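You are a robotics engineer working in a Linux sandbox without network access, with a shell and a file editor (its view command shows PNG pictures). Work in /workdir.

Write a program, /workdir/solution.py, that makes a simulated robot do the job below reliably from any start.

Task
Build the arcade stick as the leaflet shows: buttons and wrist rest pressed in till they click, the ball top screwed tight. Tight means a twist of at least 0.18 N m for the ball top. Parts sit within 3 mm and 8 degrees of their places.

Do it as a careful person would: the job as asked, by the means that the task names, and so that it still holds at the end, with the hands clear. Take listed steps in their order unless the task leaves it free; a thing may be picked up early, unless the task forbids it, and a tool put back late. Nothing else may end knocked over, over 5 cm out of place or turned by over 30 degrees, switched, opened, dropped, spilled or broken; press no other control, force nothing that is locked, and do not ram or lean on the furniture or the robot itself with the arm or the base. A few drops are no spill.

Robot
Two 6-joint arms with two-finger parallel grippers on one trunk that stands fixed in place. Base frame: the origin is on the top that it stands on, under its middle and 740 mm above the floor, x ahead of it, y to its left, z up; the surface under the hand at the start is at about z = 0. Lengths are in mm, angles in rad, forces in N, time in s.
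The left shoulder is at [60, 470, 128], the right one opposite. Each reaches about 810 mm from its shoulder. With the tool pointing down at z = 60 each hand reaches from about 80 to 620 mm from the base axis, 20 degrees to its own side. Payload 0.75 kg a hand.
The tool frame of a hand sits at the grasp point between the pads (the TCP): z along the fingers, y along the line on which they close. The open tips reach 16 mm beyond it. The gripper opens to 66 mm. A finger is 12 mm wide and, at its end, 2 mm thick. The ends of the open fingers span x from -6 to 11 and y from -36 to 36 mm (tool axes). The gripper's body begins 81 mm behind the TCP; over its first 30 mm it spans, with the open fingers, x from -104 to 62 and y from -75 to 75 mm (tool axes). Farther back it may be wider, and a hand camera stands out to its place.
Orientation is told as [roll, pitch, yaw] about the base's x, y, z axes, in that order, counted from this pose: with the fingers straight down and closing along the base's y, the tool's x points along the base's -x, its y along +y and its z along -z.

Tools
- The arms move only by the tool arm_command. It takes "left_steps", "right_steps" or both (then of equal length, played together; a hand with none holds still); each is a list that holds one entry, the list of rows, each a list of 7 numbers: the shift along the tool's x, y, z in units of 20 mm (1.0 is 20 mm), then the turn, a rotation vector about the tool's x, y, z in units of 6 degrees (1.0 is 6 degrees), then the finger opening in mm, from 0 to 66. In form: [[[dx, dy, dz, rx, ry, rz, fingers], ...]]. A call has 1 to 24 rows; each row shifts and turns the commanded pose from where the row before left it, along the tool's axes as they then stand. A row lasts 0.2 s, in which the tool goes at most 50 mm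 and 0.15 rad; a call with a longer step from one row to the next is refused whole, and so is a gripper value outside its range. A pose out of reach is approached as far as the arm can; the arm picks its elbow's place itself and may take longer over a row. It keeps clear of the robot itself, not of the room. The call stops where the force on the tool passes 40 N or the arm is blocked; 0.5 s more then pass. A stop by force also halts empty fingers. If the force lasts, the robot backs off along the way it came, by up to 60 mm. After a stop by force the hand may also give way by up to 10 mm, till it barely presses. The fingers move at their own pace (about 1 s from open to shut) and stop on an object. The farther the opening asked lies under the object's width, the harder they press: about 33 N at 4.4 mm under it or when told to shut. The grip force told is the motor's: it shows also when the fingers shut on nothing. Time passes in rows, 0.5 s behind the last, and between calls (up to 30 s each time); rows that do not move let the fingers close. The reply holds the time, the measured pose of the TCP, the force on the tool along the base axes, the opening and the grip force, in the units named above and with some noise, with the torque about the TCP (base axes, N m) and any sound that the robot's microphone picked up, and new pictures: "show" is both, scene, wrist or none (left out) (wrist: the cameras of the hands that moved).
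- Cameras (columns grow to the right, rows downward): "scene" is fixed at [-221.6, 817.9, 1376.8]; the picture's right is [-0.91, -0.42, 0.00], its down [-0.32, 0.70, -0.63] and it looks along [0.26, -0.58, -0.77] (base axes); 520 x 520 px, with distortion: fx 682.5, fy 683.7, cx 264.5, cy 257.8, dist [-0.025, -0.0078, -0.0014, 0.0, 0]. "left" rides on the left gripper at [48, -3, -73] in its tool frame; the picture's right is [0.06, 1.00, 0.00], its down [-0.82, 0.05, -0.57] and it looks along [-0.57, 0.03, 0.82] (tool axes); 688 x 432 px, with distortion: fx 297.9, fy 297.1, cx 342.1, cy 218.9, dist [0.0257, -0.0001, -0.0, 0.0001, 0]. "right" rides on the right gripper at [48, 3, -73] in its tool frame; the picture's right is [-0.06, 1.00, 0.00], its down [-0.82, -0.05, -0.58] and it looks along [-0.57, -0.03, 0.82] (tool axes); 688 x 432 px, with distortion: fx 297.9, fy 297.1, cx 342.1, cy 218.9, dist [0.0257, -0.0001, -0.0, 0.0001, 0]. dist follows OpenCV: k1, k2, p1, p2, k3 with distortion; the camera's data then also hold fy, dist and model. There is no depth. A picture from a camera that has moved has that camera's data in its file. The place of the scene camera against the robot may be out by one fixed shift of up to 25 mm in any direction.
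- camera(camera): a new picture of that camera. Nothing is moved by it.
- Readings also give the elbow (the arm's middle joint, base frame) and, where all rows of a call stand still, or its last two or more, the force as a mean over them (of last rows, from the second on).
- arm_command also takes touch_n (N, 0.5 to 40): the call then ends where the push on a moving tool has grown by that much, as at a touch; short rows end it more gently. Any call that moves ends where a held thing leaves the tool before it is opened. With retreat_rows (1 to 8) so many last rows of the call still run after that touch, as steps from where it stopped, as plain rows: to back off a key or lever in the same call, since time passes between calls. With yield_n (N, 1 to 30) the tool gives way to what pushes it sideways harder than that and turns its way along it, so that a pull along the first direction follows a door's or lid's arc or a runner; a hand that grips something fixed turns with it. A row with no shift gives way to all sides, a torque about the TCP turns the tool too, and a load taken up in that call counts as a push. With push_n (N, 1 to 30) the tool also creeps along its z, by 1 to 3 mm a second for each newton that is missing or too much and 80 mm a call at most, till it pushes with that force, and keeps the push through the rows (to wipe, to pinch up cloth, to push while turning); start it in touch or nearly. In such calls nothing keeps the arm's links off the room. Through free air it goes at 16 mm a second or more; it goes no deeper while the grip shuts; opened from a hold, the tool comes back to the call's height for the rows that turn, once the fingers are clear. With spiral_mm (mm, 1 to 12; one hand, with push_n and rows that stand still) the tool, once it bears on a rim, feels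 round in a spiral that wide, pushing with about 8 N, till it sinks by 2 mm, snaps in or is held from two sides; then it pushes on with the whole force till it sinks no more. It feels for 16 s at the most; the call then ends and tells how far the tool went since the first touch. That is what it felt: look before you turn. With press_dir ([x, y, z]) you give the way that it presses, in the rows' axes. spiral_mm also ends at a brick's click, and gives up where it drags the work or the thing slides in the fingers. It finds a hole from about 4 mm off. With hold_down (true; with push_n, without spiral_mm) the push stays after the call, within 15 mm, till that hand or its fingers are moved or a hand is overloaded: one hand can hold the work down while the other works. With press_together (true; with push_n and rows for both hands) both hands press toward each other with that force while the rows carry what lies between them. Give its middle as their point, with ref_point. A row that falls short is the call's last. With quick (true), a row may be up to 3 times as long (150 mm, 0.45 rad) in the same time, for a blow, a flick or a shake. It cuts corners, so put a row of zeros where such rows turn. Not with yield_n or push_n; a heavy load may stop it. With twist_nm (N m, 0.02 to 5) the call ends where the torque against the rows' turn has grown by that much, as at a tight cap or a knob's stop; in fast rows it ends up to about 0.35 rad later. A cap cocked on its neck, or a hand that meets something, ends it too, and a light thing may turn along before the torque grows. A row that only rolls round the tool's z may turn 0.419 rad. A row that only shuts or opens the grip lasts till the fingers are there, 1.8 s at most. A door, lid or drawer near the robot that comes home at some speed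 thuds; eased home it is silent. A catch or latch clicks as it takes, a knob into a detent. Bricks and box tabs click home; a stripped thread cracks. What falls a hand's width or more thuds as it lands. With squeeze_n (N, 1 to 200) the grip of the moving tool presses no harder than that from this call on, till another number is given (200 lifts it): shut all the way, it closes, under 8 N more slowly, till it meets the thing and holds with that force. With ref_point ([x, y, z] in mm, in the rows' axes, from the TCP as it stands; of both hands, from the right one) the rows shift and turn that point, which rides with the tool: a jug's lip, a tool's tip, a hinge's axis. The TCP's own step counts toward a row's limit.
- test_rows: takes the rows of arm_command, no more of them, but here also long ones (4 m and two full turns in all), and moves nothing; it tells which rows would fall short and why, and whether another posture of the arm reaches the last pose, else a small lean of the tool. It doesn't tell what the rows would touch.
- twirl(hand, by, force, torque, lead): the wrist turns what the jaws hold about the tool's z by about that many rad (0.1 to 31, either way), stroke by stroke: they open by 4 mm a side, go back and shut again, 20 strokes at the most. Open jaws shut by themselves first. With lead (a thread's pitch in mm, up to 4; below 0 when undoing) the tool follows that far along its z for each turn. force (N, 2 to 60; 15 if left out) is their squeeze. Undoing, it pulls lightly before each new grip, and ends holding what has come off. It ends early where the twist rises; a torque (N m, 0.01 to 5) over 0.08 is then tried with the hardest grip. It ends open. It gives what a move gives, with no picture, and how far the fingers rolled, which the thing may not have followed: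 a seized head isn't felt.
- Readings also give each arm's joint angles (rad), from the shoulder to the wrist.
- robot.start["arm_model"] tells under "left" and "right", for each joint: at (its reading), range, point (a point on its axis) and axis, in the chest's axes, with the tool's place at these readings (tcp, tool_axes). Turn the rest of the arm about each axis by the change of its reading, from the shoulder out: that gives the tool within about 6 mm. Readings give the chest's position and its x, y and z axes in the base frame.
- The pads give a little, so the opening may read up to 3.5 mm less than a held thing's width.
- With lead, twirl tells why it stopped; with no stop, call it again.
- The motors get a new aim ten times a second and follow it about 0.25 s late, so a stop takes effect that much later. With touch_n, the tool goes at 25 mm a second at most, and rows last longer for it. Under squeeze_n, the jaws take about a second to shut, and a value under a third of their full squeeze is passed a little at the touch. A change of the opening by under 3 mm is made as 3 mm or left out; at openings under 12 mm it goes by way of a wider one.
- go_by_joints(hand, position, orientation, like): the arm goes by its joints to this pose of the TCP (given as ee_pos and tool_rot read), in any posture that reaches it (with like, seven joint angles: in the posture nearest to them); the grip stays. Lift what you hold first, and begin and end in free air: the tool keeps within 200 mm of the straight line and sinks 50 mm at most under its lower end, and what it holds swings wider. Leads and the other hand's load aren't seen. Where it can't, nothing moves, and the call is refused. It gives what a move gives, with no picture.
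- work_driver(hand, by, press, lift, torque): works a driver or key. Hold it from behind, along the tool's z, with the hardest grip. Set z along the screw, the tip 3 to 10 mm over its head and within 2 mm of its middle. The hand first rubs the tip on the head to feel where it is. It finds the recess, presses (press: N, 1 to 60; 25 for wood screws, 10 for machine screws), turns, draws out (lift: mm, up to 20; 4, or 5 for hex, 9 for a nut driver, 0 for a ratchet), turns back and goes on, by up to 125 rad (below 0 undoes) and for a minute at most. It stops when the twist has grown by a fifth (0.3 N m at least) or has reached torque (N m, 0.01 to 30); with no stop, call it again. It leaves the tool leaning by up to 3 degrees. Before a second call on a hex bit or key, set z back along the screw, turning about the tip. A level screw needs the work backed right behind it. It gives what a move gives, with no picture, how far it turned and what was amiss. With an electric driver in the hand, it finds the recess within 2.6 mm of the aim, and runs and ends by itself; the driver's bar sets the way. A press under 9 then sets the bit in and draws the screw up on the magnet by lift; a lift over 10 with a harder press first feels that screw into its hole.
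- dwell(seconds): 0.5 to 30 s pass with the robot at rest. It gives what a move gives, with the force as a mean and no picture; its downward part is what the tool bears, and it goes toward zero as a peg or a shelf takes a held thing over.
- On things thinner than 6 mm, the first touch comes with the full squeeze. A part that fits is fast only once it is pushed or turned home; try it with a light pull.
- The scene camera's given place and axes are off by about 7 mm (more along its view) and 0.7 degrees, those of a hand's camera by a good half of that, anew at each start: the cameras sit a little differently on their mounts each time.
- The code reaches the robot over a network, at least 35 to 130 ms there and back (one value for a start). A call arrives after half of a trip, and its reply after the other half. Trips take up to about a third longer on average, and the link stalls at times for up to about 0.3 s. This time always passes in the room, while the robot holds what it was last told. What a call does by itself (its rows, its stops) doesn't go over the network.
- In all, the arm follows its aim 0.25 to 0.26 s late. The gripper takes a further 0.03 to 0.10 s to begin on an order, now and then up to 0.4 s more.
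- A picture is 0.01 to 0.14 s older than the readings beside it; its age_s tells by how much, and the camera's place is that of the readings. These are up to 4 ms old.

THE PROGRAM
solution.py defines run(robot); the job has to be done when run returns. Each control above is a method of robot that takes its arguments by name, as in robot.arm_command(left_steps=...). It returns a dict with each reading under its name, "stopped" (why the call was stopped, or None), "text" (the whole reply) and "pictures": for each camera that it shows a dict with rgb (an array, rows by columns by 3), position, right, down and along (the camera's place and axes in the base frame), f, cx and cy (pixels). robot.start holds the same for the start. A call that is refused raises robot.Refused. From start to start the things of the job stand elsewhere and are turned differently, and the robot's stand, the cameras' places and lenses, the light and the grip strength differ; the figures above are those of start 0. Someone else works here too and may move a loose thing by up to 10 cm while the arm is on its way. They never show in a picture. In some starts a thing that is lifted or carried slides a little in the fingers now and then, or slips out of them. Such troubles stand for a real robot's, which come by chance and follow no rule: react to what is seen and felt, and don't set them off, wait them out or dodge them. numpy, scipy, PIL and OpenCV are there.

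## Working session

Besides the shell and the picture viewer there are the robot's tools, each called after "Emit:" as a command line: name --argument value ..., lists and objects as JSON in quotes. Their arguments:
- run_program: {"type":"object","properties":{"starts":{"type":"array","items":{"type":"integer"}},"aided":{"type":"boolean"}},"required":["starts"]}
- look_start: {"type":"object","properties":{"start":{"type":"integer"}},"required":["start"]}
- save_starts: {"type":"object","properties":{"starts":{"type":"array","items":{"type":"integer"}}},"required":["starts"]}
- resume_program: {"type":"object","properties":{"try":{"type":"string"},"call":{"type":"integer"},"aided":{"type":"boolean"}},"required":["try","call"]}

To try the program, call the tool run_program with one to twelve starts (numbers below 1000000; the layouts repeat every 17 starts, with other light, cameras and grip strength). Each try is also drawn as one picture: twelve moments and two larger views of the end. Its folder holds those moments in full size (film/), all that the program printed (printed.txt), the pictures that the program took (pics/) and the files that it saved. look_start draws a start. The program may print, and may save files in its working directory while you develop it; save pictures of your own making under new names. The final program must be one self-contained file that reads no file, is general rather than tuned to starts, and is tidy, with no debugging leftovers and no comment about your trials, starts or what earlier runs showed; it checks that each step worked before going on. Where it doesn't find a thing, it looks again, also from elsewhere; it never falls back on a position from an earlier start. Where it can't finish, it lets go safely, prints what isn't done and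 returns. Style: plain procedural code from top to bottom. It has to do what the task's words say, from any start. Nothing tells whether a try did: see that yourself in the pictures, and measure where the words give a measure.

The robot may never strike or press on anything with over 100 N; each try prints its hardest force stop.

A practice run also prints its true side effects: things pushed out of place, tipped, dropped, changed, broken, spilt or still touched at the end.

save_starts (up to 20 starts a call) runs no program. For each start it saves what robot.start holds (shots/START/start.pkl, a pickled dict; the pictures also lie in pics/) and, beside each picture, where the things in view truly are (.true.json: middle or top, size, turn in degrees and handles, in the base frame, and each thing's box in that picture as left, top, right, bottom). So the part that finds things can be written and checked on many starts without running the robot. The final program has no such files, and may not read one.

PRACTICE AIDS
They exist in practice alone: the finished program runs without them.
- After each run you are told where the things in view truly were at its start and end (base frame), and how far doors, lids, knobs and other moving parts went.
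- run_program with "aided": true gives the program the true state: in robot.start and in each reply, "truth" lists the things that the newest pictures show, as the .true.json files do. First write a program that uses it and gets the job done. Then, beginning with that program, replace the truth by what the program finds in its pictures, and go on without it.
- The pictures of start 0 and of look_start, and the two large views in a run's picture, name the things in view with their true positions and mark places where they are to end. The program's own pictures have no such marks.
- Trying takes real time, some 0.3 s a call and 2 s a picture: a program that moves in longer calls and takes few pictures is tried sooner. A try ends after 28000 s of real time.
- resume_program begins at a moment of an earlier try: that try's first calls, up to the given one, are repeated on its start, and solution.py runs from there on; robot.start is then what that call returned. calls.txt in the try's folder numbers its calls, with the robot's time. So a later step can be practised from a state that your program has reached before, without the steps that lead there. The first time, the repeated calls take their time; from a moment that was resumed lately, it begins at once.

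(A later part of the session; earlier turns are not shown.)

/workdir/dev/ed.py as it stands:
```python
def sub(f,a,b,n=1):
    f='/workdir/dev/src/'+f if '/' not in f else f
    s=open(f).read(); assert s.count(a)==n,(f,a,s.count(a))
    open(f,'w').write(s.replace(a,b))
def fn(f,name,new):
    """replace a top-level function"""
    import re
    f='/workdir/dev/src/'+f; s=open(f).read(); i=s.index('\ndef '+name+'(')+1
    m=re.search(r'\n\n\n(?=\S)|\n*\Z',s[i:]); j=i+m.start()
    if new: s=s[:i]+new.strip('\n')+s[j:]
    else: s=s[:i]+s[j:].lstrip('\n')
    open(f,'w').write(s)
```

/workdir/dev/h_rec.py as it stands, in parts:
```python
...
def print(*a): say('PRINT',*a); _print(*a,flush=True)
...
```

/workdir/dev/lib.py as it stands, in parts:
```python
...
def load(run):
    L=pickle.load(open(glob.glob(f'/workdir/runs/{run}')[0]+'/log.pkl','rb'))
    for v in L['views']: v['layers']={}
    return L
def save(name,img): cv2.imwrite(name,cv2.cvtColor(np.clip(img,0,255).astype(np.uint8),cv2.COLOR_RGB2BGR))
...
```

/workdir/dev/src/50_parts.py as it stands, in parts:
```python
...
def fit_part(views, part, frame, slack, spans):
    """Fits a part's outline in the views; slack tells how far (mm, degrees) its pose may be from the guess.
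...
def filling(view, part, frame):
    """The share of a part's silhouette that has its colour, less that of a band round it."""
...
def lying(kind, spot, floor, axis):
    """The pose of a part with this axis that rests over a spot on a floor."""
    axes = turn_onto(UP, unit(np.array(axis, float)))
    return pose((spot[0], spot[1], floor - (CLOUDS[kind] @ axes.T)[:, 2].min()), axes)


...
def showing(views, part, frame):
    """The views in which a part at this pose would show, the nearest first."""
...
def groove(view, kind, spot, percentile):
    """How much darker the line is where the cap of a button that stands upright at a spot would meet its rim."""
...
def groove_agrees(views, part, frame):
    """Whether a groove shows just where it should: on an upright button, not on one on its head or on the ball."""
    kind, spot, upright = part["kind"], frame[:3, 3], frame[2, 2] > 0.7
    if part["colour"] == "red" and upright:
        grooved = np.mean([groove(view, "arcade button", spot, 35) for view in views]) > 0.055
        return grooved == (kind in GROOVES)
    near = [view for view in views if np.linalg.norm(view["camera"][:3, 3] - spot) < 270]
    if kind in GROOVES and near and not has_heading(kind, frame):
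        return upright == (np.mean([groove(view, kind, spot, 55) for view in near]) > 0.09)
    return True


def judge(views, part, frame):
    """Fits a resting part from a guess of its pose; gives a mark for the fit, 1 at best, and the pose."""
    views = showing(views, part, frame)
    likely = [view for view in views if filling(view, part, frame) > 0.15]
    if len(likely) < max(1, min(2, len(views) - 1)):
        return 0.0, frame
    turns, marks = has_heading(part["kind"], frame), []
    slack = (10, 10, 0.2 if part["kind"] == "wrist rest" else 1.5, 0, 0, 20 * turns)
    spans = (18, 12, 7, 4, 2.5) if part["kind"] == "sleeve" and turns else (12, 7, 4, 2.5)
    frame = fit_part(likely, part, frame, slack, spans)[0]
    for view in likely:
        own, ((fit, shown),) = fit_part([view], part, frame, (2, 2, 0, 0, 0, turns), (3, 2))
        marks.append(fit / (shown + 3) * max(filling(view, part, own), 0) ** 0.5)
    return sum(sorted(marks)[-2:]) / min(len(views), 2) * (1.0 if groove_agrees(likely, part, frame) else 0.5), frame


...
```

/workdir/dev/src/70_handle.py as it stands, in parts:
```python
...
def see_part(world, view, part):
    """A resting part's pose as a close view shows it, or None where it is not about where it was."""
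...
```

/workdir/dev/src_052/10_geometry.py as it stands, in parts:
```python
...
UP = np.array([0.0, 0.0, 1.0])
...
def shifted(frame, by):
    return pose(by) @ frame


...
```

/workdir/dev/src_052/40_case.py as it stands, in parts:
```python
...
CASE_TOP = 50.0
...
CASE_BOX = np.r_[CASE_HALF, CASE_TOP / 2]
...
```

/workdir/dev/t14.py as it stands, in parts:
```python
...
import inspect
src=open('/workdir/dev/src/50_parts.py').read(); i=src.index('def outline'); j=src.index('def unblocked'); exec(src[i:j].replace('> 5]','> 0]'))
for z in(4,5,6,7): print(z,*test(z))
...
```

```bash
cd /workdir && cp dev/src_052/70_handle.py dev/src/70_handle.py && python3 - <<'E'
exec(open('dev/ed.py').read())
sub('50_parts.py','''    return sum(sorted(marks)[-2:]) / min(len(views), 2) * (1.0 if groove_agrees(likely, part, frame) else 0.5), frame
''','''    return sum(sorted(marks)[-2:]) / min(len(views), 2) * groove_agrees(likely, part, frame), frame
''')
E
cat > dev/t37.py <<'E'
# see_part regression on recorded close views of the ball
exec(open('/workdir/dev/lib.py').read())
np.set_printoptions(precision=3)
G=[]
for d in sorted(sum([glob.glob(f'runs/{p}*/log.pkl') for p in sys.argv[1:]],[])):
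    r=d.split('/')[1]
    if not os.path.exists(f'runs/{r}/state0.pkl'): continue
    L=load(r); W,c=pickle.load(open(f'runs/{r}/state0.pkl','rb')); n=0
    for v in L['views']:
        if v.get('by')!='look_closely' or 'parts' not in v: continue
        W['parts']=v['parts']; W['rest']=W['parts'][8]; W['case']=v['case']
        for p in W['parts']: p.setdefault('proud',0.)
        p=next(p for p in W['parts'] if not p['built'])
        if p['kind'] !='ball top' or p['frame'] is None: continue
        f=see_part(W,v,p); n+=1
        if f is not None: G.append(groove(v,'arcade button',f[:3,3],35))
        else: print(r,v['n'],p['frame'][:3,3],groove(v,'arcade button',p['frame'][:3,3],35),[t['centre'] for t in v['truth'] if 'ball' in t['name']])
print(len(G),np.sort(G))
E
python3 dev/t37.py 046 045 051 048 040 039 > /tmp/o1 2>&1 & python3 dev/t37.py 047 042 041 053 049 050 038 037 > /tmp/o2 2>&1; wait; cat /tmp/o1 /tmp/o2; python3 dev/t36.py 045_start157 045_start154 040_start139
```

```text
39 [0.    0.    0.    0.001 0.003 0.003 0.004 0.004 0.004 0.004 0.005 0.005 0.006 0.006 0.006 0.006 0.007 0.008 0.009 0.009 0.009 0.01  0.012 0.013 0.014 0.014 0.015 0.017 0.022 0.024 0.029 0.029 0.033
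 0.038 0.041 0.041 0.042 0.043 0.047]
30 [0.001 0.002 0.003 0.005 0.005 0.005 0.006 0.006 0.006 0.007 0.007 0.007 0.008 0.008 0.009 0.009 0.009 0.01  0.01  0.012 0.013 0.013 0.015 0.016 0.019 0.02  0.021 0.024 0.029 0.031]
040_start139 20 green menu button before [145.21 137.06  11.57] [0. 0. 1.] now None [([146.0, 138.0, 12.0], 0)]
045_start154 20 green menu button before [474.12 139.96  11.92] [0. 0. 1.] now None []
045_start154 21 green menu button before [474.12 139.96  11.92] [0. 0. 1.] now None []
045_start154 40 red arcade button before [372.85 111.88  11.89] [0. 0. 1.] now None [([369.0, 115.0, 12.0], 0)]
045_start157 26 yellow arcade button before [340.22 -94.15  11.91] [0. 0. 1.] now None []
045_start157 27 yellow arcade button before [340.22 -94.15  11.91] [0. 0. 1.] now None []
045_start157 43 red arcade button before [ 161.68 -249.66   12.31] [0. 0. 1.] now None []
045_start157 44 red arcade button before [ 161.68 -249.66   12.31] [0. 0. 1.] now None []
045_start157 50 red arcade button before [ 138.32 -239.51   12.26] [0. 0. 1.] now None []
045_start157 51 red arcade button before [ 138.32 -239.51   12.26] [0. 0. 1.] now None []
045_start157 54 red arcade button before [ 138.59 -238.83   13.16] [0. 0. 1.] now None []
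045_start157 55 red arcade button before [ 138.59 -238.83   13.16] [0. 0. 1.] now None []
045_start157 58 red arcade button before [ 138.62 -238.84   13.08] [0. 0. 1.] now None []
045_start157 61 red arcade button before [ 138.   -239.66   12.37] [ 0. -0.  1.] now None []
045_start157 64 red arcade button before [ 138.15 -241.37   12.45] [-0. -0.  1.] now None []
045_start157 67 red arcade button before [ 138.11 -240.49   12.58] [ 0. -0.  1.] now None []
045_start157 68 red arcade button before [ 138.11 -240.49   12.58] [ 0. -0.  1.] now None []
045_start157 71 red arcade button before [ 138.56 -239.8    13.24] [0. 0. 1.] now None []
045_start157 72 red arcade button before [ 138.56 -239.8    13.24] [0. 0. 1.] now None []
045_start157 75 red arcade button before [ 138.82 -239.7    13.22] [0. 0. 1.] now None []
045_start157 78 red arcade button before [ 136.75 -240.6    12.54] [-0. -0.  1.] now None []
045_start157 81 red arcade button before [ 137.93 -241.58   12.66] [ 0. -0.  1.] now None []
045_start157 84 red arcade button before [ 138.33 -240.04   12.79] [0. 0. 1.] now None []
045_start157 85 red arcade button before [ 138.33 -240.04   12.79] [0. 0. 1.] now None []
045_start157 88 red arcade button before [ 138.8  -238.87   13.15] [0. 0. 1.] now None []
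045_start157 89 red arcade button before [ 138.8  -238.87   13.15] [0. 0. 1.] now None []
22 upright [0.18 0.2  0.2  0.2  0.2  0.2  0.2  0.2 ] red [0.09 0.2  0.2  0.2   nan  nan  nan  nan] inverted []
```

```bash
cd /workdir && cat > dev/t38.py <<'E'
exec(open('/workdir/dev/lib.py').read())
out=[]; rng=np.random.default_rng(1)
for d in sorted(sum([glob.glob(f'runs/{p}*/log.pkl') for p in sys.argv[2:]],[])):
    r=d.split('/')[1]; L=load(r)
    for v in L['views']:
        for t in v.get('truth') or []:
            isb='ball' in t['name']
            if not(isb or 'arcade button' in t['name'] and t['tilt']<5) or t['centre'][2]>19: continue
            own='ball top' if isb else 'arcade button'
            f=lying(own,t['centre'],0,UP); p={'kind':own,'colour':'red'}
            dist=np.linalg.norm(v['camera'][:3,3]-f[:3,3])
            if dist>420 or dist>200 and rng.random()>0.4: continue
            v['blocks']=[(shifted(v.get('case',L['case']), -CASE_TOP / 2 * UP), CASE_BOX)]
            if not showing([v],p,f) or filling(v,p,f)<0.3: continue
            row=[dist,isb]
            for kind in('ball top','arcade button'):
                p={'kind':kind,'colour':'red'}; g=lying(kind,f[:3,3],0,UP)
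                g=fit_part([v],p,g,(10,10,1.5,0,0,0),(12,7,4,2.5))[0]
                row+=[groove(v,'arcade button',g[:3,3],35)]
            out.append(row)
        v['layers']={}
np.save(sys.argv[1],out)
E
(python3 dev/t38.py /tmp/r1 046 045 051 040 &  python3 dev/t38.py /tmp/r2 047 042 041 053; wait) ; python3 - <<'E'
import numpy as np
np.set_printoptions(precision=3,suppress=True,linewidth=200)
R=np.vstack([np.load('/tmp/r1.npy'),np.load('/tmp/r2.npy')])
for lo,hi in((0,160),(160,200),(200,270),(270,340),(340,420)):
  r=R[(R[:,0]>lo)&(R[:,0]<=hi)]; b=r[r[:,1]==1]; u=r[r[:,1]==0]
  print(lo,'ball',len(b),'own',np.percentile(b[:,2],(50,90,97,100)),'as button',np.percentile(b[:,3],(50,90,97,100)))
  print(lo,'  button',len(u),'own',np.percentile(u[:,3],(0,3,10,50)),'as ball',np.percentile(u[:,2],(0,3,10,50)))
E
```

```text
0 ball 88 own [0.01  0.029 0.042 0.047] as button [0.012 0.035 0.043 0.086]
0   button 65 own [0.003 0.011 0.112 0.2  ] as ball [0.003 0.005 0.012 0.102]
160 ball 21 own [0.004 0.014 0.016 0.017] as button [0.005 0.021 0.038 0.04 ]
160   button 22 own [0.    0.005 0.016 0.2  ] as ball [0.    0.    0.001 0.014]
200 ball 33 own [0.    0.013 0.022 0.032] as button [0.003 0.023 0.04  0.056]
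200   button 27 own [0.011 0.069 0.092 0.2  ] as ball [0.    0.004 0.01  0.2  ]
270 ball 33 own [0.    0.012 0.041 0.041] as button [0.002 0.017 0.05  0.051]
270   button 46 own [0.    0.019 0.059 0.2  ] as ball [0.  0.  0.  0.2]
340 ball 77 own [0.    0.001 0.019 0.029] as button [0.    0.013 0.033 0.035]
340   button 133 own [0.    0.    0.042 0.159] as ball [0.    0.    0.006 0.161]
```

```bash
cd /workdir && python3 - <<'E'
exec(open('dev/ed.py').read())
sub('50_parts.py','''for view in views]) > 0.055''','''for view in views]) > 0.06''')
E
python3 dev/t24.py 046 047 041 > /tmp/o1 & python3 dev/t24.py 045 051 042 040 > /tmp/o2; wait; cat /tmp/o1 /tmp/o2; dev/build.sh; cp solution.py dev/plain_054.py; awk 'length>120' solution.py | wc -l
```

```text
041_start144 blue arcade button [6.  3.6 1.9]; yellow arcade button [ 1.3 -8.2  1.1]; sleeve MISSING; ball top [-6.  -3.1 -0.9]
041_start147 ball top [-0.2 -0.9  0.1]
041_start148 ball top [ 0.8  1.2 -0.6]
041_start151 dust disc [ 2.5 -3.3 -9.5]; ball top [-1.6 -0.5 -0.7]
046_start169 ball top [ 1.1 -0.9  0.3]
046_start170 dust disc [ 2.4 -4.4 -9.2]; ball top [-0.6  1.3  0.6]
046_start174 ball top [-0.4 -0.   0.5]
046_start183 ball top [ 0.7 -1.  -0.4]
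047_start172 ball top [-0.4 -0.9 -1.1]
047_start175 ball top [ 3.9  0.5 -0.5]
047_start178 blue arcade button [5.7 3.5 2.1]; yellow arcade button [ 1.9 -7.1  0.8]; sleeve MISSING; ball top [-5.8 -2.4 -1. ]
047_start179 ball top [-0.  -2.2 -0.6]
040_start138 dust disc [ 2.3 -2.5 -9.6]; ball top [-1.3 -0.9 -1. ]
040_start139 ball top [-0.4  1.  -2. ]
040_start141 ball top [ 4.3  0.9 -0.3]
040_start143 ball top [-0.1 -2.2 -0.2]
042_start153 ball top [-0.6  1.5 -0.1]
042_start162 ball top [-0.6 -2.2 -0.5]
042_start163 ball top [2.8 2.7 0. ]
042_start166 ball top [ 0.8 -0.7 -0.3]
045_start154 ball top [-0.8 -0.   1.1]
045_start157 ball top [-0.6  0.4  0.3]
045_start159 white menu button [5.3 3.8 0.4]; dust disc [ -3.4  -4.3 -10. ]; ball top [-4.7 -3.2  0.3]
045_start167 yellow arcade button [ 5.4 -3.7  0.1]; ball top [-4.4  0.1  1.5]
051_start184 yellow arcade button [ 4.9 -4.  -0.2]; ball top [-4.4 -0.   1.7]
051_start187 ball top [-0.8  1.6  0.5]
051_start192 ball top [ 4.7  0.8 -0.3]
0
```

Emit:
run_program --starts '[208,209,210,211]'

```text
start 208: the program ran to its end; ended at 869 s after 562 calls; force stops 0; side effects: none; picture: runs/054_start208/film.png
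truly, at the start (base frame, mm): arcade stick case middle [317.0, -266.0, 44.0], turned -92.0 degrees; lever sleeve middle [196.0, -401.0, 13.0], turned 48.0 degrees; dust disc middle [388.0, -479.0, 28.0], turned -72.0 degrees; arcade button middle [333.0, 55.0, 12.0], turned -52.0 degrees; arcade button middle [341.0, -94.0, 12.0], turned -123.0 degrees; arcade button middle [452.0, 60.0, 12.0], turned 76.0 degrees; arcade button middle [450.0, -37.0, 12.0], turned -78.0 degrees; arcade button middle [204.0, 5.0, 12.0], turned -142.0 degrees; arcade button middle [138.0, -319.0, 12.0], turned 33.0 degrees; menu button middle [264.0, -10.0, 12.0], turned 109.0 degrees; wrist rest middle [471.0, -201.0, 8.0], turned -93.0 degrees; ball top middle [163.0, -250.0, 16.0], turned -135.0 degrees; open computer frame middle [320.0, 495.0, 17.0], turned -90.0 degrees; leaflet middle [639.0, 495.0, 133.0], turned -90.0 degrees; peg holder middle [388.0, -479.0, 17.0], turned -72.0 degrees; twin-fan graphics card middle [446.0, 217.0, 62.0], turned -90.0 degrees
truly, at the end (base frame, mm): arcade stick case middle [314.0, -266.0, 44.0], turned -90.0 degrees; lever sleeve middle [322.0, -188.0, 63.0], turned 63.0 degrees; dust disc middle [322.0, -187.0, 51.0], turned -20.0 degrees; arcade button middle [329.0, -286.0, 46.0], turned -18.0 degrees; arcade button middle [305.0, -352.0, 46.0], turned -92.0 degrees; arcade button middle [343.0, -357.0, 46.0], turned 87.0 degrees; arcade button middle [292.0, -280.0, 46.0], turned -122.0 degrees; arcade button middle [305.0, -315.0, 46.0], turned -153.0 degrees; arcade button middle [343.0, -320.0, 46.0], turned 47.0 degrees; menu button middle [381.0, -221.0, 46.0], turned 24.0 degrees; menu button middle [381.0, -258.0,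 46.0], turned -147.0 degrees; wrist rest middle [248.0, -265.0, 54.0], turned -90.0 degrees; ball top middle [322.0, -188.0, 93.0], turned -141.0 degrees; peg holder middle [384.0, -478.0, 17.0], turned -72.0 degrees; memory bar middle [285.0, 265.0, 31.0], turned -90.0 degrees; open computer frame middle [320.0, 495.0, 17.0], turned -90.0 degrees
The arcade stick is built. The ball top is tight at 0.31 N m.

start 209: the program ran to its end; ended at 1028 s after 671 calls; force stops 0; side effects: none; picture: runs/054_start209/film.png
truly, at the start (base frame, mm): arcade stick case middle [208.0, -194.0, 44.0], turned -170.0 degrees; lever sleeve middle [450.0, -146.0, 13.0], turned 126.0 degrees; dust disc middle [291.0, -387.0, 28.0], turned -93.0 degrees; arcade button middle [206.0, 116.0, 12.0], turned -7.0 degrees; arcade button middle [353.0, 62.0, 12.0], turned -24.0 degrees; arcade button middle [395.0, -206.0, 12.0], turned 156.0 degrees; arcade button middle [464.0, 90.0, 12.0], turned -9.0 degrees; arcade button middle [427.0, 173.0, 12.0], turned 15.0 degrees; arcade button middle [242.0, 21.0, 12.0], turned -110.0 degrees; menu button middle [306.0, 131.0, 12.0], turned -117.0 degrees; menu button middle [348.0, -49.0, 12.0], turned -121.0 degrees; wrist rest middle [487.0, -127.0, 8.0], turned -91.0 degrees; ball top middle [337.0, -478.0, 17.0], turned -13.0 degrees; solid state drive middle [325.0, 232.0, 54.0], turned -90.0 degrees; solid state drive middle [325.0, 275.0, 54.0], turned -90.0 degrees; processor middle [240.0, 255.0, 28.0], turned -90.0 degrees
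truly, at the end (base frame, mm): arcade stick case middle [208.0, -196.0, 44.0], turned -170.0 degrees; lever sleeve middle [286.0, -190.0, 63.0], turned 143.0 degrees; dust disc middle [286.0, -191.0, 51.0], turned -53.0 degrees; arcade button middle [158.0, -196.0, 46.0], turned 10.0 degrees; arcade button middle [121.0, -202.0, 46.0], turned -113.0 degrees; arcade button middle [123.0, -240.0, 46.0], turned 152.0 degrees; arcade button middle [190.0, -176.0, 46.0], turned -6.0 degrees; arcade button middle [190.0, -215.0, 46.0], turned -19.0 degrees; arcade button middle [159.0, -234.0, 46.0], turned -127.0 degrees; menu button middle [263.0, -254.0, 46.0], turned -134.0 degrees; menu button middle [227.0, -260.0, 46.0], turned -136.0 degrees; wrist rest middle [197.0, -131.0, 54.0], turned 10.0 degrees; ball top middle [286.0, -190.0, 93.0], turned -146.0 degrees; solid state drive middle [325.0, 275.0, 54.0], turned -90.0 degrees; thumb nut middle [324.0, 318.0, 29.0], turned -90.0 degrees; peg holder middle [291.0, -387.0, 17.0], turned -93.0 degrees
The arcade stick is built. The ball top is tight at 0.32 N m.

start 210: the program ran to its end; ended at 861 s after 593 calls; force stops 0; side effects: none; picture: runs/054_start210/film.png
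truly, at the start (base frame, mm): arcade stick case middle [305.0, -154.0, 44.0], turned -87.0 degrees; lever sleeve middle [209.0, -374.0, 13.0], turned -63.0 degrees; dust disc middle [262.0, -394.0, 28.0], turned -73.0 degrees; arcade button middle [349.0, 58.0, 12.0], turned -39.0 degrees; arcade button middle [251.0, 170.0, 12.0], turned 104.0 degrees; arcade button middle [91.0, -62.0, 12.0], turned 7.0 degrees; arcade button middle [248.0, 97.0, 12.0], turned 59.0 degrees; arcade button middle [202.0, 35.0, 12.0], turned 58.0 degrees; arcade button middle [111.0, -156.0, 12.0], turned -12.0 degrees; menu button middle [111.0, 147.0, 12.0], turned -141.0 degrees; menu button middle [488.0, -10.0, 12.0], turned 35.0 degrees; wrist rest middle [443.0, -231.0, 8.0], turned 90.0 degrees; ball top middle [449.0, -400.0, 16.0], turned 106.0 degrees; peg holder middle [262.0, -394.0, 17.0], turned -73.0 degrees; solid state drive middle [325.0, 232.0, 54.0], turned -90.0 degrees; solid state drive middle [325.0, 275.0, 54.0], turned -90.0 degrees
truly, at the end (base frame, mm): arcade stick case middle [303.0, -155.0, 44.0], turned -86.0 degrees; lever sleeve middle [306.0, -77.0, 63.0], turned -141.0 degrees; dust disc middle [306.0, -78.0, 51.0], turned -26.0 degrees; arcade button middle [299.0, -205.0, 46.0], turned -38.0 degrees; arcade button middle [337.0, -207.0, 46.0], turned -31.0 degrees; arcade button middle [282.0, -171.0, 46.0], turned -25.0 degrees; arcade button middle [339.0, -244.0, 46.0], turned 80.0 degrees; arcade button middle [321.0, -174.0, 46.0], turned 45.0 degrees; arcade button middle [301.0, -242.0, 46.0], turned 50.0 degrees; menu button middle [367.0, -106.0, 46.0], turned -173.0 degrees; menu button middle [370.0, -143.0, 46.0], turned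 112.0 degrees; wrist rest middle [237.0, -160.0, 54.0], turned 94.0 degrees; ball top middle [306.0, -77.0, 93.0], turned 145.0 degrees; memory bar middle [285.0, 405.0, 31.0], turned -90.0 degrees; memory bar middle [285.0, 365.0, 31.0], turned -90.0 degrees; thumb nut middle [277.0, 318.0, 29.0], turned -90.0 degrees
The arcade stick is built. The ball top is tight at 0.32 N m.

start 211: the program ran to its end; ended at 932 s after 617 calls; force stops 0; side effects: none; picture: runs/054_start211/film.png
truly, at the start (base frame, mm): arcade stick case middle [310.0, -150.0, 44.0], turned -90.0 degrees; lever sleeve middle [461.0, -268.0, 29.0], turned -170.0 degrees; dust disc middle [308.0, -358.0, 28.0], turned -106.0 degrees; arcade button middle [103.0, -196.0, 12.0], turned -158.0 degrees; arcade button middle [124.0, -51.0, 12.0], turned 134.0 degrees; arcade button middle [396.0, 16.0, 12.0], turned 174.0 degrees; arcade button middle [187.0, 76.0, 12.0], turned -41.0 degrees; arcade button middle [251.0, 140.0, 12.0], turned -10.0 degrees; arcade button middle [419.0, 111.0, 12.0], turned 120.0 degrees; menu button middle [270.0, 84.0, 12.0], turned -172.0 degrees; menu button middle [348.0, 147.0, 12.0], turned 117.0 degrees; wrist rest middle [459.0, -185.0, 8.0], turned -92.0 degrees; ball top middle [167.0, -137.0, 16.0], turned 26.0 degrees; twin-fan graphics card middle [446.0, 318.0, 62.0], turned -90.0 degrees; memory bar middle [285.0, 405.0, 31.0], turned -90.0 degrees; peg holder middle [308.0, -358.0, 17.0], turned -106.0 degrees
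truly, at the end (base frame, mm): arcade stick case middle [307.0, -152.0, 44.0], turned -89.0 degrees; lever sleeve middle [314.0, -74.0, 63.0], turned 118.0 degrees; dust disc middle [314.0, -75.0, 51.0], turned -89.0 degrees; arcade button middle [301.0, -201.0, 46.0], turned -115.0 degrees; arcade button middle [339.0, -205.0, 46.0], turned -134.0 degrees; arcade button middle [286.0, -166.0, 46.0], turned 132.0 degrees; arcade button middle [340.0, -242.0, 46.0], turned -41.0 degrees; arcade button middle [324.0, -171.0, 46.0], turned -37.0 degrees; arcade button middle [301.0, -238.0, 46.0], turned -88.0 degrees; menu button middle [373.0, -105.0, 46.0], turned 173.0 degrees; menu button middle [374.0, -142.0, 46.0], turned -91.0 degrees; wrist rest middle [241.0, -153.0, 54.0], turned -89.0 degrees; ball top middle [313.0, -73.0, 93.0], turned 47.0 degrees; solid state drive middle [325.0, 275.0, 54.0], turned -90.0 degrees; peg holder middle [305.0, -360.0, 17.0], turned -106.0 degrees; solid state drive middle [325.0, 232.0, 54.0], turned -90.0 degrees
The arcade stick is built. The ball top is tight at 0.38 N m.
```

View /workdir/runs/054_start208/film.png

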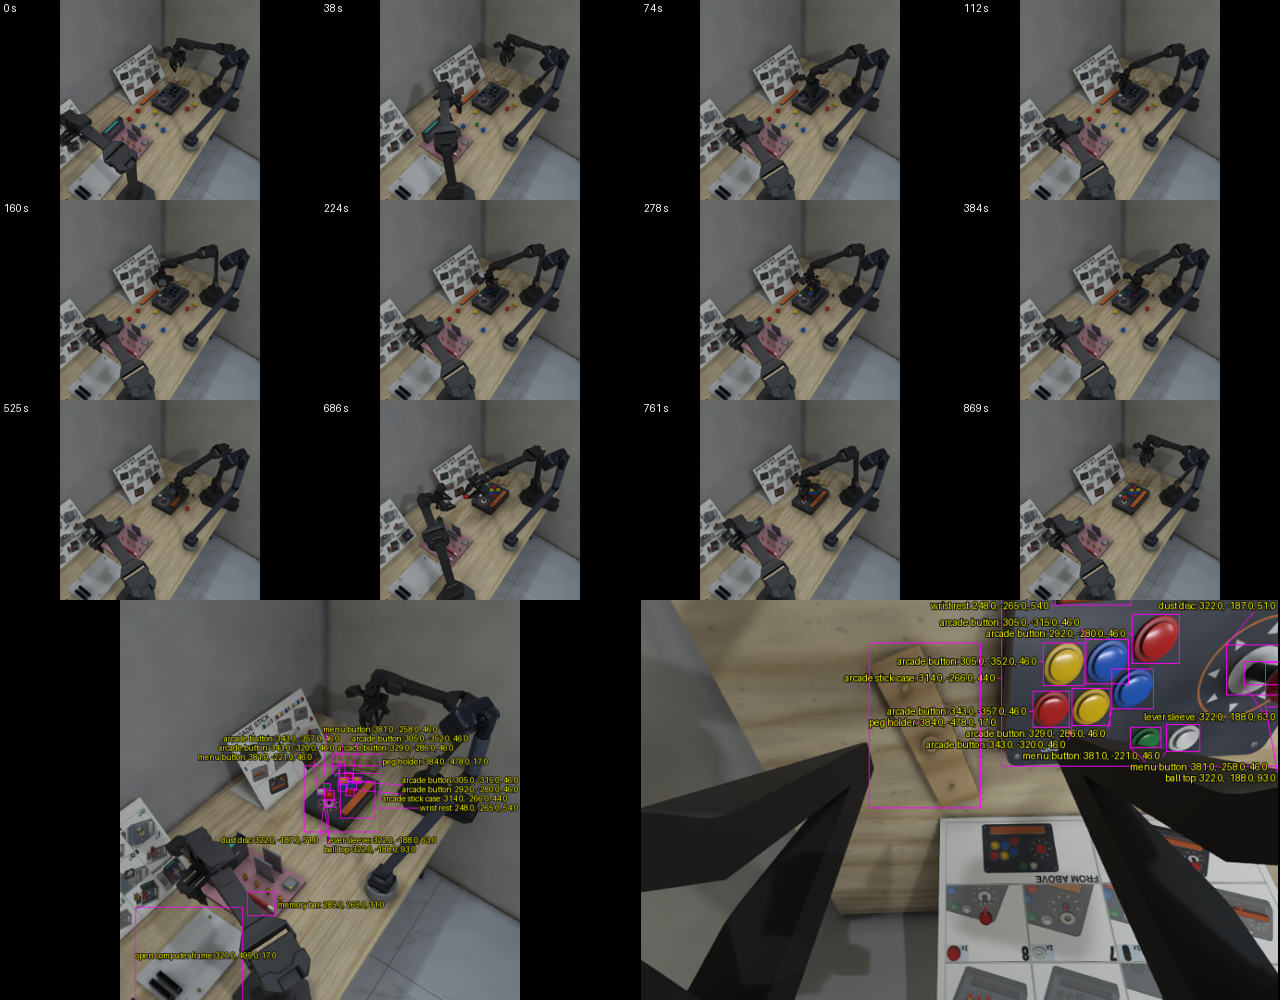

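```bash
cd /workdir && ls runs/054_start208 runs/054_start208/film; ls runs/054_start208/pics | tail -5; cat dev/mont.py
```

```text
runs/054_start208:
calls.txt
film
film.png
pics
printed.txt
solution.py

runs/054_start208/film:
00_0s.png
01_38s.png
02_74s.png
03_112s.png
04_160s.png
05_224s.png
06_278s.png
07_384s.png
08_525s.png
09_686s.png
10_761s.png
11_869s.png
578_right.png
585_right.json
585_right.png
594_right.json
594_right.png
import sys
from PIL import Image
# usage: mont.py out cols scale rot files...
out,cols,scale,rot=sys.argv[1],int(sys.argv[2]),float(sys.argv[3]),int(sys.argv[4])
ims=[Image.open(f).convert('RGB').rotate(rot) for f in sys.argv[5:]]
ims=[i.resize((int(i.width*scale),int(i.height*scale)),Image.LANCZOS) for i in ims]
w=max(i.width for i in ims);h=max(i.height for i in ims)
m=Image.new('RGB',(w*cols,h*((len(ims)+cols-1)//cols)))
for k,i in enumerate(ims): m.paste(i,(w*(k%cols),h*(k//cols)))
m.save(out)
```

```bash
cd /workdir && cat > dev/last.sh <<'E'
#!/bin/bash
# montage of the last right-hand picture and last scene frame of runs
fs=""; for r in "$@"; do fs="$fs $(ls $r/pics/*_right.png | sort -V | tail -1)"; done
python3 /workdir/dev/mont.py /workdir/pics/last.png 2 0.9 180 $fs
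E
chmod +x dev/last.sh; dev/last.sh runs/054_start2*
```

```text
(no output)
```

View /workdir/pics/last.png

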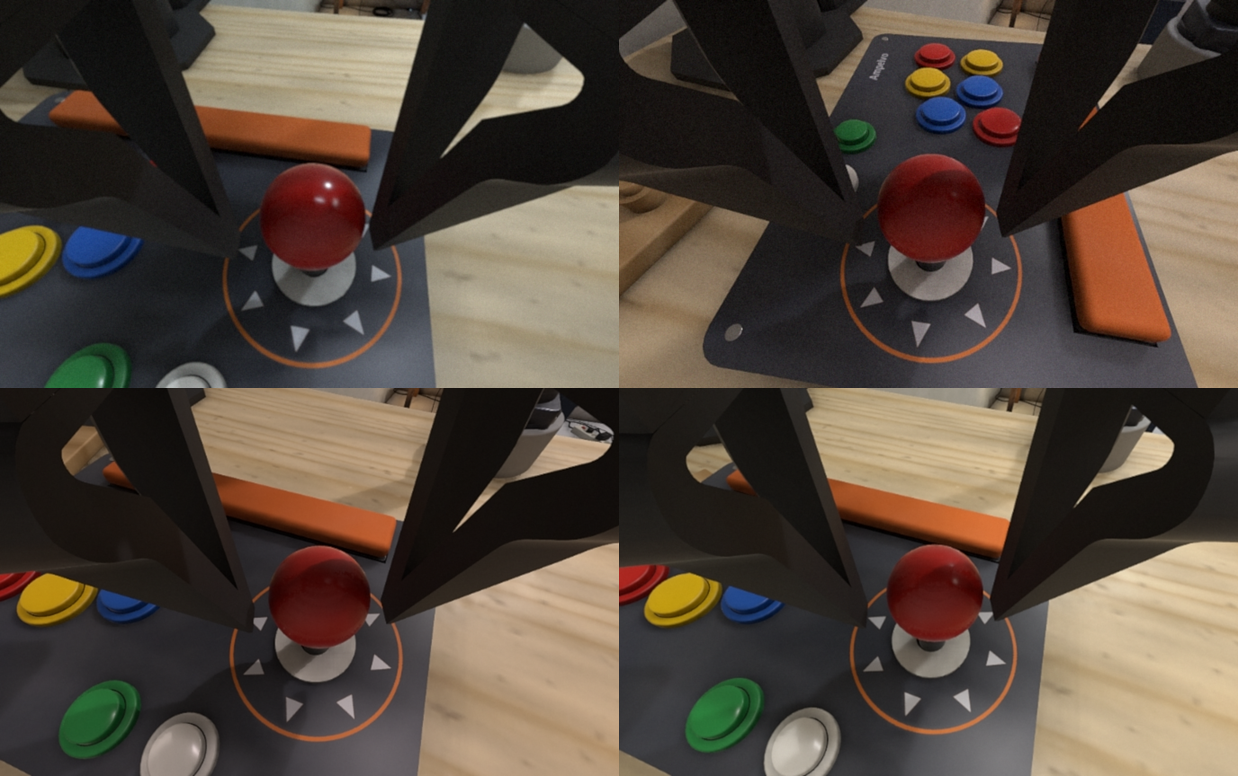

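Emit:
run_program --starts '[212,213,214,215]'

```text
start 212: the program ran to its end; ended at 1078 s after 682 calls; force stops 0; side effects: none; picture: runs/055_start212/film.png
truly, at the start (base frame, mm): arcade stick case middle [283.0, -156.0, 44.0], turned 5.0 degrees; lever sleeve middle [431.0, -198.0, 6.0], turned -84.0 degrees; dust disc middle [307.0, -327.0, 28.0], turned -81.0 degrees; arcade button middle [103.0, -26.0, 12.0], turned -15.0 degrees; arcade button middle [565.0, 109.0, 12.0], turned -149.0 degrees; arcade button middle [207.0, 47.0, 12.0], turned -103.0 degrees; arcade button middle [140.0, 42.0, 12.0], turned -113.0 degrees; arcade button middle [118.0, 154.0, 12.0], turned -46.0 degrees; arcade button middle [290.0, 47.0, 12.0], turned -84.0 degrees; menu button middle [330.0, 106.0, 12.0], turned -51.0 degrees; menu button middle [446.0, 35.0, 12.0], turned 71.0 degrees; wrist rest middle [457.0, -150.0, 8.0], turned -87.0 degrees; ball top middle [385.0, -401.0, 16.0], turned 93.0 degrees; twin-fan graphics card middle [446.0, 317.0, 62.0], turned -90.0 degrees; thumb nut middle [371.0, 318.0, 29.0], turned -90.0 degrees; peg holder middle [307.0, -327.0, 17.0], turned -81.0 degrees
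truly, at the end (base frame, mm): arcade stick case middle [283.0, -156.0, 44.0], turned 5.0 degrees; lever sleeve middle [204.0, -155.0, 63.0], turned 15.0 degrees; dust disc middle [205.0, -155.0, 51.0], turned -66.0 degrees; arcade button middle [301.0, -139.0, 46.0], turned 107.0 degrees; arcade button middle [369.0, -157.0, 46.0], turned -179.0 degrees; arcade button middle [371.0, -118.0, 46.0], turned 35.0 degrees; arcade button middle [299.0, -177.0, 46.0], turned -143.0 degrees; arcade button middle [332.0, -160.0, 46.0], turned 30.0 degrees; arcade button middle [334.0, -122.0, 46.0], turned 38.0 degrees; menu button middle [232.0, -94.0, 46.0], turned -111.0 degrees; menu button middle [269.0, -90.0, 46.0], turned -17.0 degrees; wrist rest middle [289.0, -222.0, 54.0], turned -175.0 degrees; ball top middle [204.0, -156.0, 93.0], turned 98.0 degrees; memory bar middle [285.0, 405.0, 31.0], turned -90.0 degrees; memory bar middle [285.0, 365.0, 31.0], turned -90.0 degrees; thumb nut middle [230.0, 318.0, 29.0], turned -90.0 degrees
The arcade stick is built. The ball top is tight at 0.43 N m.

start 213: the program ran to its end; ended at 1213 s after 731 calls; force stops 0; side effects: none; picture: runs/055_start213/film.png
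truly, at the start (base frame, mm): arcade stick case middle [289.0, -146.0, 44.0], turned 86.0 degrees; lever sleeve middle [400.0, -393.0, 13.0], turned 177.0 degrees; dust disc middle [200.0, -343.0, 28.0], turned -94.0 degrees; arcade button middle [225.0, 41.0, 12.0], turned -65.0 degrees; arcade button middle [90.0, 30.0, 12.0], turned 45.0 degrees; arcade button middle [104.0, -156.0, 12.0], turned 25.0 degrees; arcade button middle [178.0, 104.0, 12.0], turned 100.0 degrees; arcade button middle [368.0, 87.0, 12.0], turned 7.0 degrees; arcade button middle [150.0, -59.0, 12.0], turned -86.0 degrees; menu button middle [437.0, 73.0, 12.0], turned -174.0 degrees; menu button middle [441.0, 119.0, 12.0], turned 171.0 degrees; wrist rest middle [451.0, -182.0, 8.0], turned -92.0 degrees; ball top middle [469.0, -312.0, 17.0], turned -105.0 degrees; solid state drive middle [325.0, 232.0, 54.0], turned -90.0 degrees; leaflet middle [614.0, -150.0, 133.0], turned -90.0 degrees; peg holder middle [200.0, -343.0, 17.0], turned -94.0 degrees
truly, at the end (base frame, mm): arcade stick case middle [289.0, -146.0, 44.0], turned 86.0 degrees; lever sleeve middle [275.0, -224.0, 63.0], turned -138.0 degrees; dust disc middle [274.0, -224.0, 51.0], turned -79.0 degrees; arcade button middle [300.0, -98.0, 46.0], turned -85.0 degrees; arcade button middle [303.0, -61.0, 46.0], turned -22.0 degrees; arcade button middle [265.0, -53.0, 46.0], turned -126.0 degrees; arcade button middle [311.0, -134.0, 46.0], turned 9.0 degrees; arcade button middle [274.0, -125.0, 46.0], turned -41.0 degrees; arcade button middle [263.0, -90.0, 46.0], turned -130.0 degrees; menu button middle [218.0, -186.0, 46.0], turned -177.0 degrees; menu button middle [221.0, -149.0, 46.0], turned 96.0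 degrees; wrist rest middle [354.0, -151.0, 54.0], turned 86.0 degrees; ball top middle [275.0, -223.0, 93.0], turned 128.0 degrees; memory bar middle [285.0, 405.0, 31.0], turned -90.0 degrees; memory bar middle [285.0, 365.0, 31.0], turned -90.0 degrees; thumb nut middle [277.0, 318.0, 29.0], turned -90.0 degrees
The arcade stick is built. The ball top is tight at 0.34 N m.

start 214: the program ran to its end; ended at 905 s after 593 calls; force stops 0; side effects: none; picture: runs/055_start214/film.png
truly, at the start (base frame, mm): arcade stick case middle [233.0, -146.0, 44.0], turned 6.0 degrees; lever sleeve middle [245.0, -308.0, 13.0], turned -74.0 degrees; dust disc middle [293.0, -384.0, 28.0], turned -90.0 degrees; arcade button middle [359.0, 54.0, 12.0], turned 6.0 degrees; arcade button middle [93.0, 71.0, 12.0], turned -75.0 degrees; arcade button middle [419.0, 131.0, 12.0], turned 67.0 degrees; arcade button middle [459.0, -24.0, 12.0], turned -54.0 degrees; arcade button middle [191.0, 94.0, 12.0], turned -69.0 degrees; arcade button middle [341.0, 137.0, 12.0], turned -103.0 degrees; menu button middle [278.0, 60.0, 12.0], turned 104.0 degrees; menu button middle [488.0, 179.0, 12.0], turned -97.0 degrees; wrist rest middle [455.0, -173.0, 8.0], turned -91.0 degrees; ball top middle [482.0, -288.0, 16.0], turned -18.0 degrees; solid state drive middle [325.0, 232.0, 54.0], turned -90.0 degrees; solid state drive middle [325.0, 275.0, 54.0], turned -90.0 degrees; processor middle [240.0, 255.0, 28.0], turned -90.0 degrees
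truly, at the end (base frame, mm): arcade stick case middle [232.0, -148.0, 44.0], turned 7.0 degrees; lever sleeve middle [154.0, -149.0, 63.0], turned -73.0 degrees; dust disc middle [154.0, -149.0, 51.0], turned -61.0 degrees; arcade button middle [250.0, -130.0, 46.0], turned 35.0 degrees; arcade button middle [318.0, -146.0, 46.0], turned -32.0 degrees; arcade button middle [318.0, -107.0, 46.0], turned 169.0 degrees; arcade button middle [248.0, -168.0, 46.0], turned -26.0 degrees; arcade button middle [281.0, -150.0, 46.0], turned 3.0 degrees; arcade button middle [282.0, -112.0, 46.0], turned 79.0 degrees; menu button middle [179.0, -87.0, 46.0], turned 44.0 degrees; menu button middle [216.0, -82.0, 46.0], turned 177.0 degrees; wrist rest middle [240.0, -213.0, 54.0], turned 7.0 degrees; ball top middle [153.0, -149.0, 93.0], turned -98.0 degrees; memory bar middle [285.0, 405.0, 31.0], turned -90.0 degrees; memory bar middle [285.0, 365.0, 31.0], turned -90.0 degrees; thumb nut middle [277.0, 318.0, 29.0], turned -90.0 degrees
The arcade stick is built. The ball top is tight at 0.33 N m.

start 215: the program ran to its end; ended at 978 s after 675 calls; force stops 1, the hardest at 41 N; side effects: none; picture: runs/055_start215/film.png
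truly, at the start (base frame, mm): arcade stick case middle [310.0, -150.0, 44.0], turned -90.0 degrees; lever sleeve middle [405.0, -417.0, 13.0], turned 168.0 degrees; dust disc middle [300.0, -349.0, 28.0], turned -83.0 degrees; arcade button middle [259.0, 27.0, 12.0], turned 161.0 degrees; arcade button middle [109.0, -68.0, 12.0], turned -134.0 degrees; arcade button middle [345.0, 82.0, 12.0], turned 139.0 degrees; arcade button middle [443.0, 11.0, 12.0], turned -88.0 degrees; arcade button middle [158.0, 117.0, 12.0], turned 112.0 degrees; arcade button middle [142.0, -145.0, 12.0], turned -51.0 degrees; menu button middle [133.0, 57.0, 12.0], turned -52.0 degrees; menu button middle [437.0, 75.0, 12.0], turned 101.0 degrees; wrist rest middle [457.0, -145.0, 8.0], turned 85.0 degrees; ball top middle [134.0, -215.0, 16.0], turned -26.0 degrees; solid state drive middle [325.0, 232.0, 54.0], turned -90.0 degrees; peg holder middle [300.0, -349.0, 17.0], turned -83.0 degrees; solid state drive middle [325.0, 275.0, 54.0], turned -90.0 degrees
truly, at the end (base frame, mm): arcade stick case middle [257.0, -165.0, 44.0], turned -89.0 degrees; lever sleeve middle [263.0, -87.0, 63.0], turned -158.0 degrees; dust disc middle [262.0, -87.0, 51.0], turned -65.0 degrees; arcade button middle [273.0, -184.0, 46.0], turned 146.0 degrees; arcade button middle [288.0, -218.0, 46.0], turned -32.0 degrees; arcade button middle [289.0, -255.0, 46.0], turned 155.0 degrees; arcade button middle [235.0, -179.0, 46.0], turned -130.0 degrees; arcade button middle [250.0, -214.0, 46.0], turned 141.0 degrees; arcade button middle [251.0, -251.0, 46.0], turned 79.0 degrees; menu button middle [323.0, -118.0, 46.0], turned -39.0 degrees; menu button middle [324.0, -155.0, 46.0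], turned -17.0 degrees; wrist rest middle [191.0, -166.0, 54.0], turned 92.0 degrees; ball top middle [263.0, -87.0, 93.0], turned 13.0 degrees; memory bar middle [285.0, 405.0, 31.0], turned -90.0 degrees; memory bar middle [285.0, 365.0, 31.0], turned -90.0 degrees; thumb nut middle [277.0, 318.0, 29.0], turned -90.0 degrees
The views of the case do not agree; looking again.
The arcade stick is built. The ball top is tight at 0.29 N m.
```

```bash
cd /workdir; head -c 1500 runs/055_start215/calls.txt; grep -n -i "force\|stop" runs/055_start215/calls.txt | grep -v touch | head; awk '{print length}' runs/055_start215/calls.txt | sort -n | tail -1
```

```text
1 0.8 s go_by_joints
2 1.5 s go_by_joints
3 4.1 s arm_command
4 6.8 s arm_command
5 6.9 s camera
6 8.1 s arm_command
7 8.1 s camera
8 9.9 s arm_command
9 9.9 s camera
10 11.7 s arm_command
11 11.7 s camera
12 13.5 s arm_command
13 13.6 s camera
14 15.5 s arm_command
15 15.6 s camera
16 20.5 s arm_command
17 20.5 s camera
18 24.9 s arm_command
19 25.0 s camera
20 30.3 s arm_command
21 30.4 s camera
22 33.4 s arm_command
23 39.3 s arm_command
24 39.4 s camera
25 41.1 s arm_command
26 41.2 s camera
27 42.6 s arm_command
28 42.6 s camera
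29 44.4 s arm_command
30 44.4 s camera
31 49.4 s arm_command
32 49.5 s camera
33 51.6 s arm_command
34 51.7 s camera
35 54.6 s arm_command
36 54.7 s camera
37 58.5 s arm_command
38 67.3 s arm_command
39 67.3 s camera
40 70.4 s arm_command
41 70.7 s camera
42 71.8 s arm_command
43 71.9 s camera
44 73.7 s arm_command
45 73.7 s camera
46 75.5 s arm_command
47 75.5 s camera
48 77.3 s arm_command
49 77.3 s camera
50 79.3 s arm_command
51 79.3 s camera
52 83.5 s arm_command
53 83.5 s camera
54 87.5 s arm_command
55 87.6 s camera
56 92.2 s arm_command
57 92.2 s camera
58 94.8 s arm_command
59 99.7 s arm_command
60 99.8 s camera
61 101.5 s arm_command
62 101.6 s camera
63 103.0 s arm_command
64 103.0 s camera
65 104.8 s arm_command
66 104.8 s camera
67 109.8 s arm_command
68 109.9 s camera
69 111.5 s arm_command
70 111.5 s camera
71 114.3 s arm_command
72 114.3 s camera
73 117.1 s arm_command
74 124.9 s arm_command
75 124.9 s camera
76 138.0 s arm_comman24
```

View /workdir/runs/055_start215/film.png

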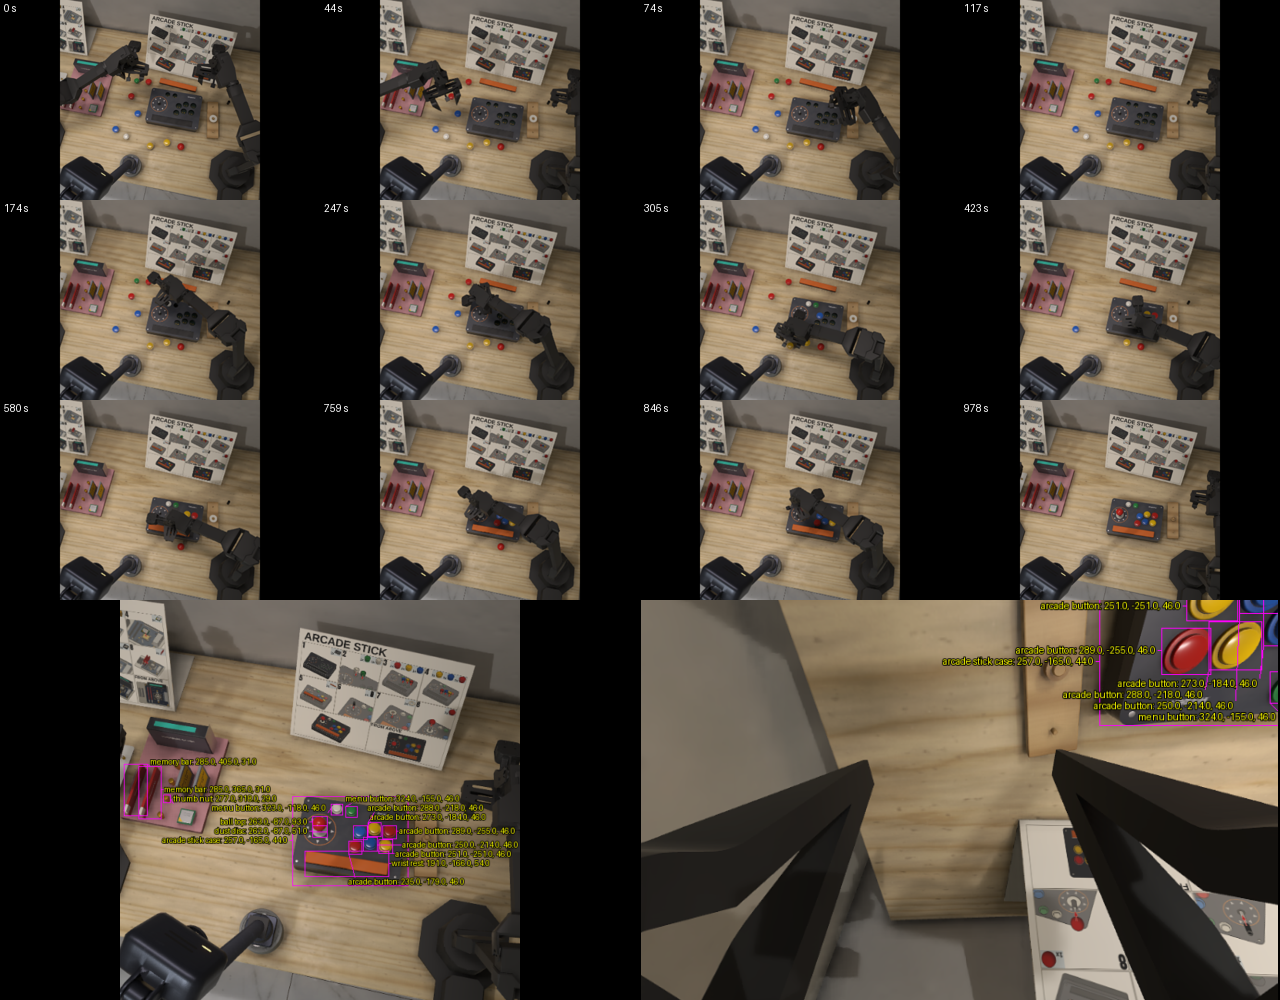

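```bash
cd /workdir && python3 - <<'E'
import json,glob,os
L=[l.split() for l in open('runs/055_start215/calls.txt')]
prev=0; row=[]
for n,t,_,k in L[75:]:
    t=float(t)
    if k=='camera':
        f=glob.glob(f'runs/055_start215/pics/{int(n):03d}_*.json'); d=json.load(open(f[0]))
        print(' '.join(row)); row=[]; print(f'  cam {n} t{t:.0f}',os.path.basename(f[0]),[round(x) for x in d['position']])
    else: row.append(f'{t-prev:.1f}'+('J' if k!='arm_command' else ''))
    prev=t
E
```

```text
Traceback (most recent call last):
  File "<stdin>", line 7, in <module>
IndexError: list index out of range
```

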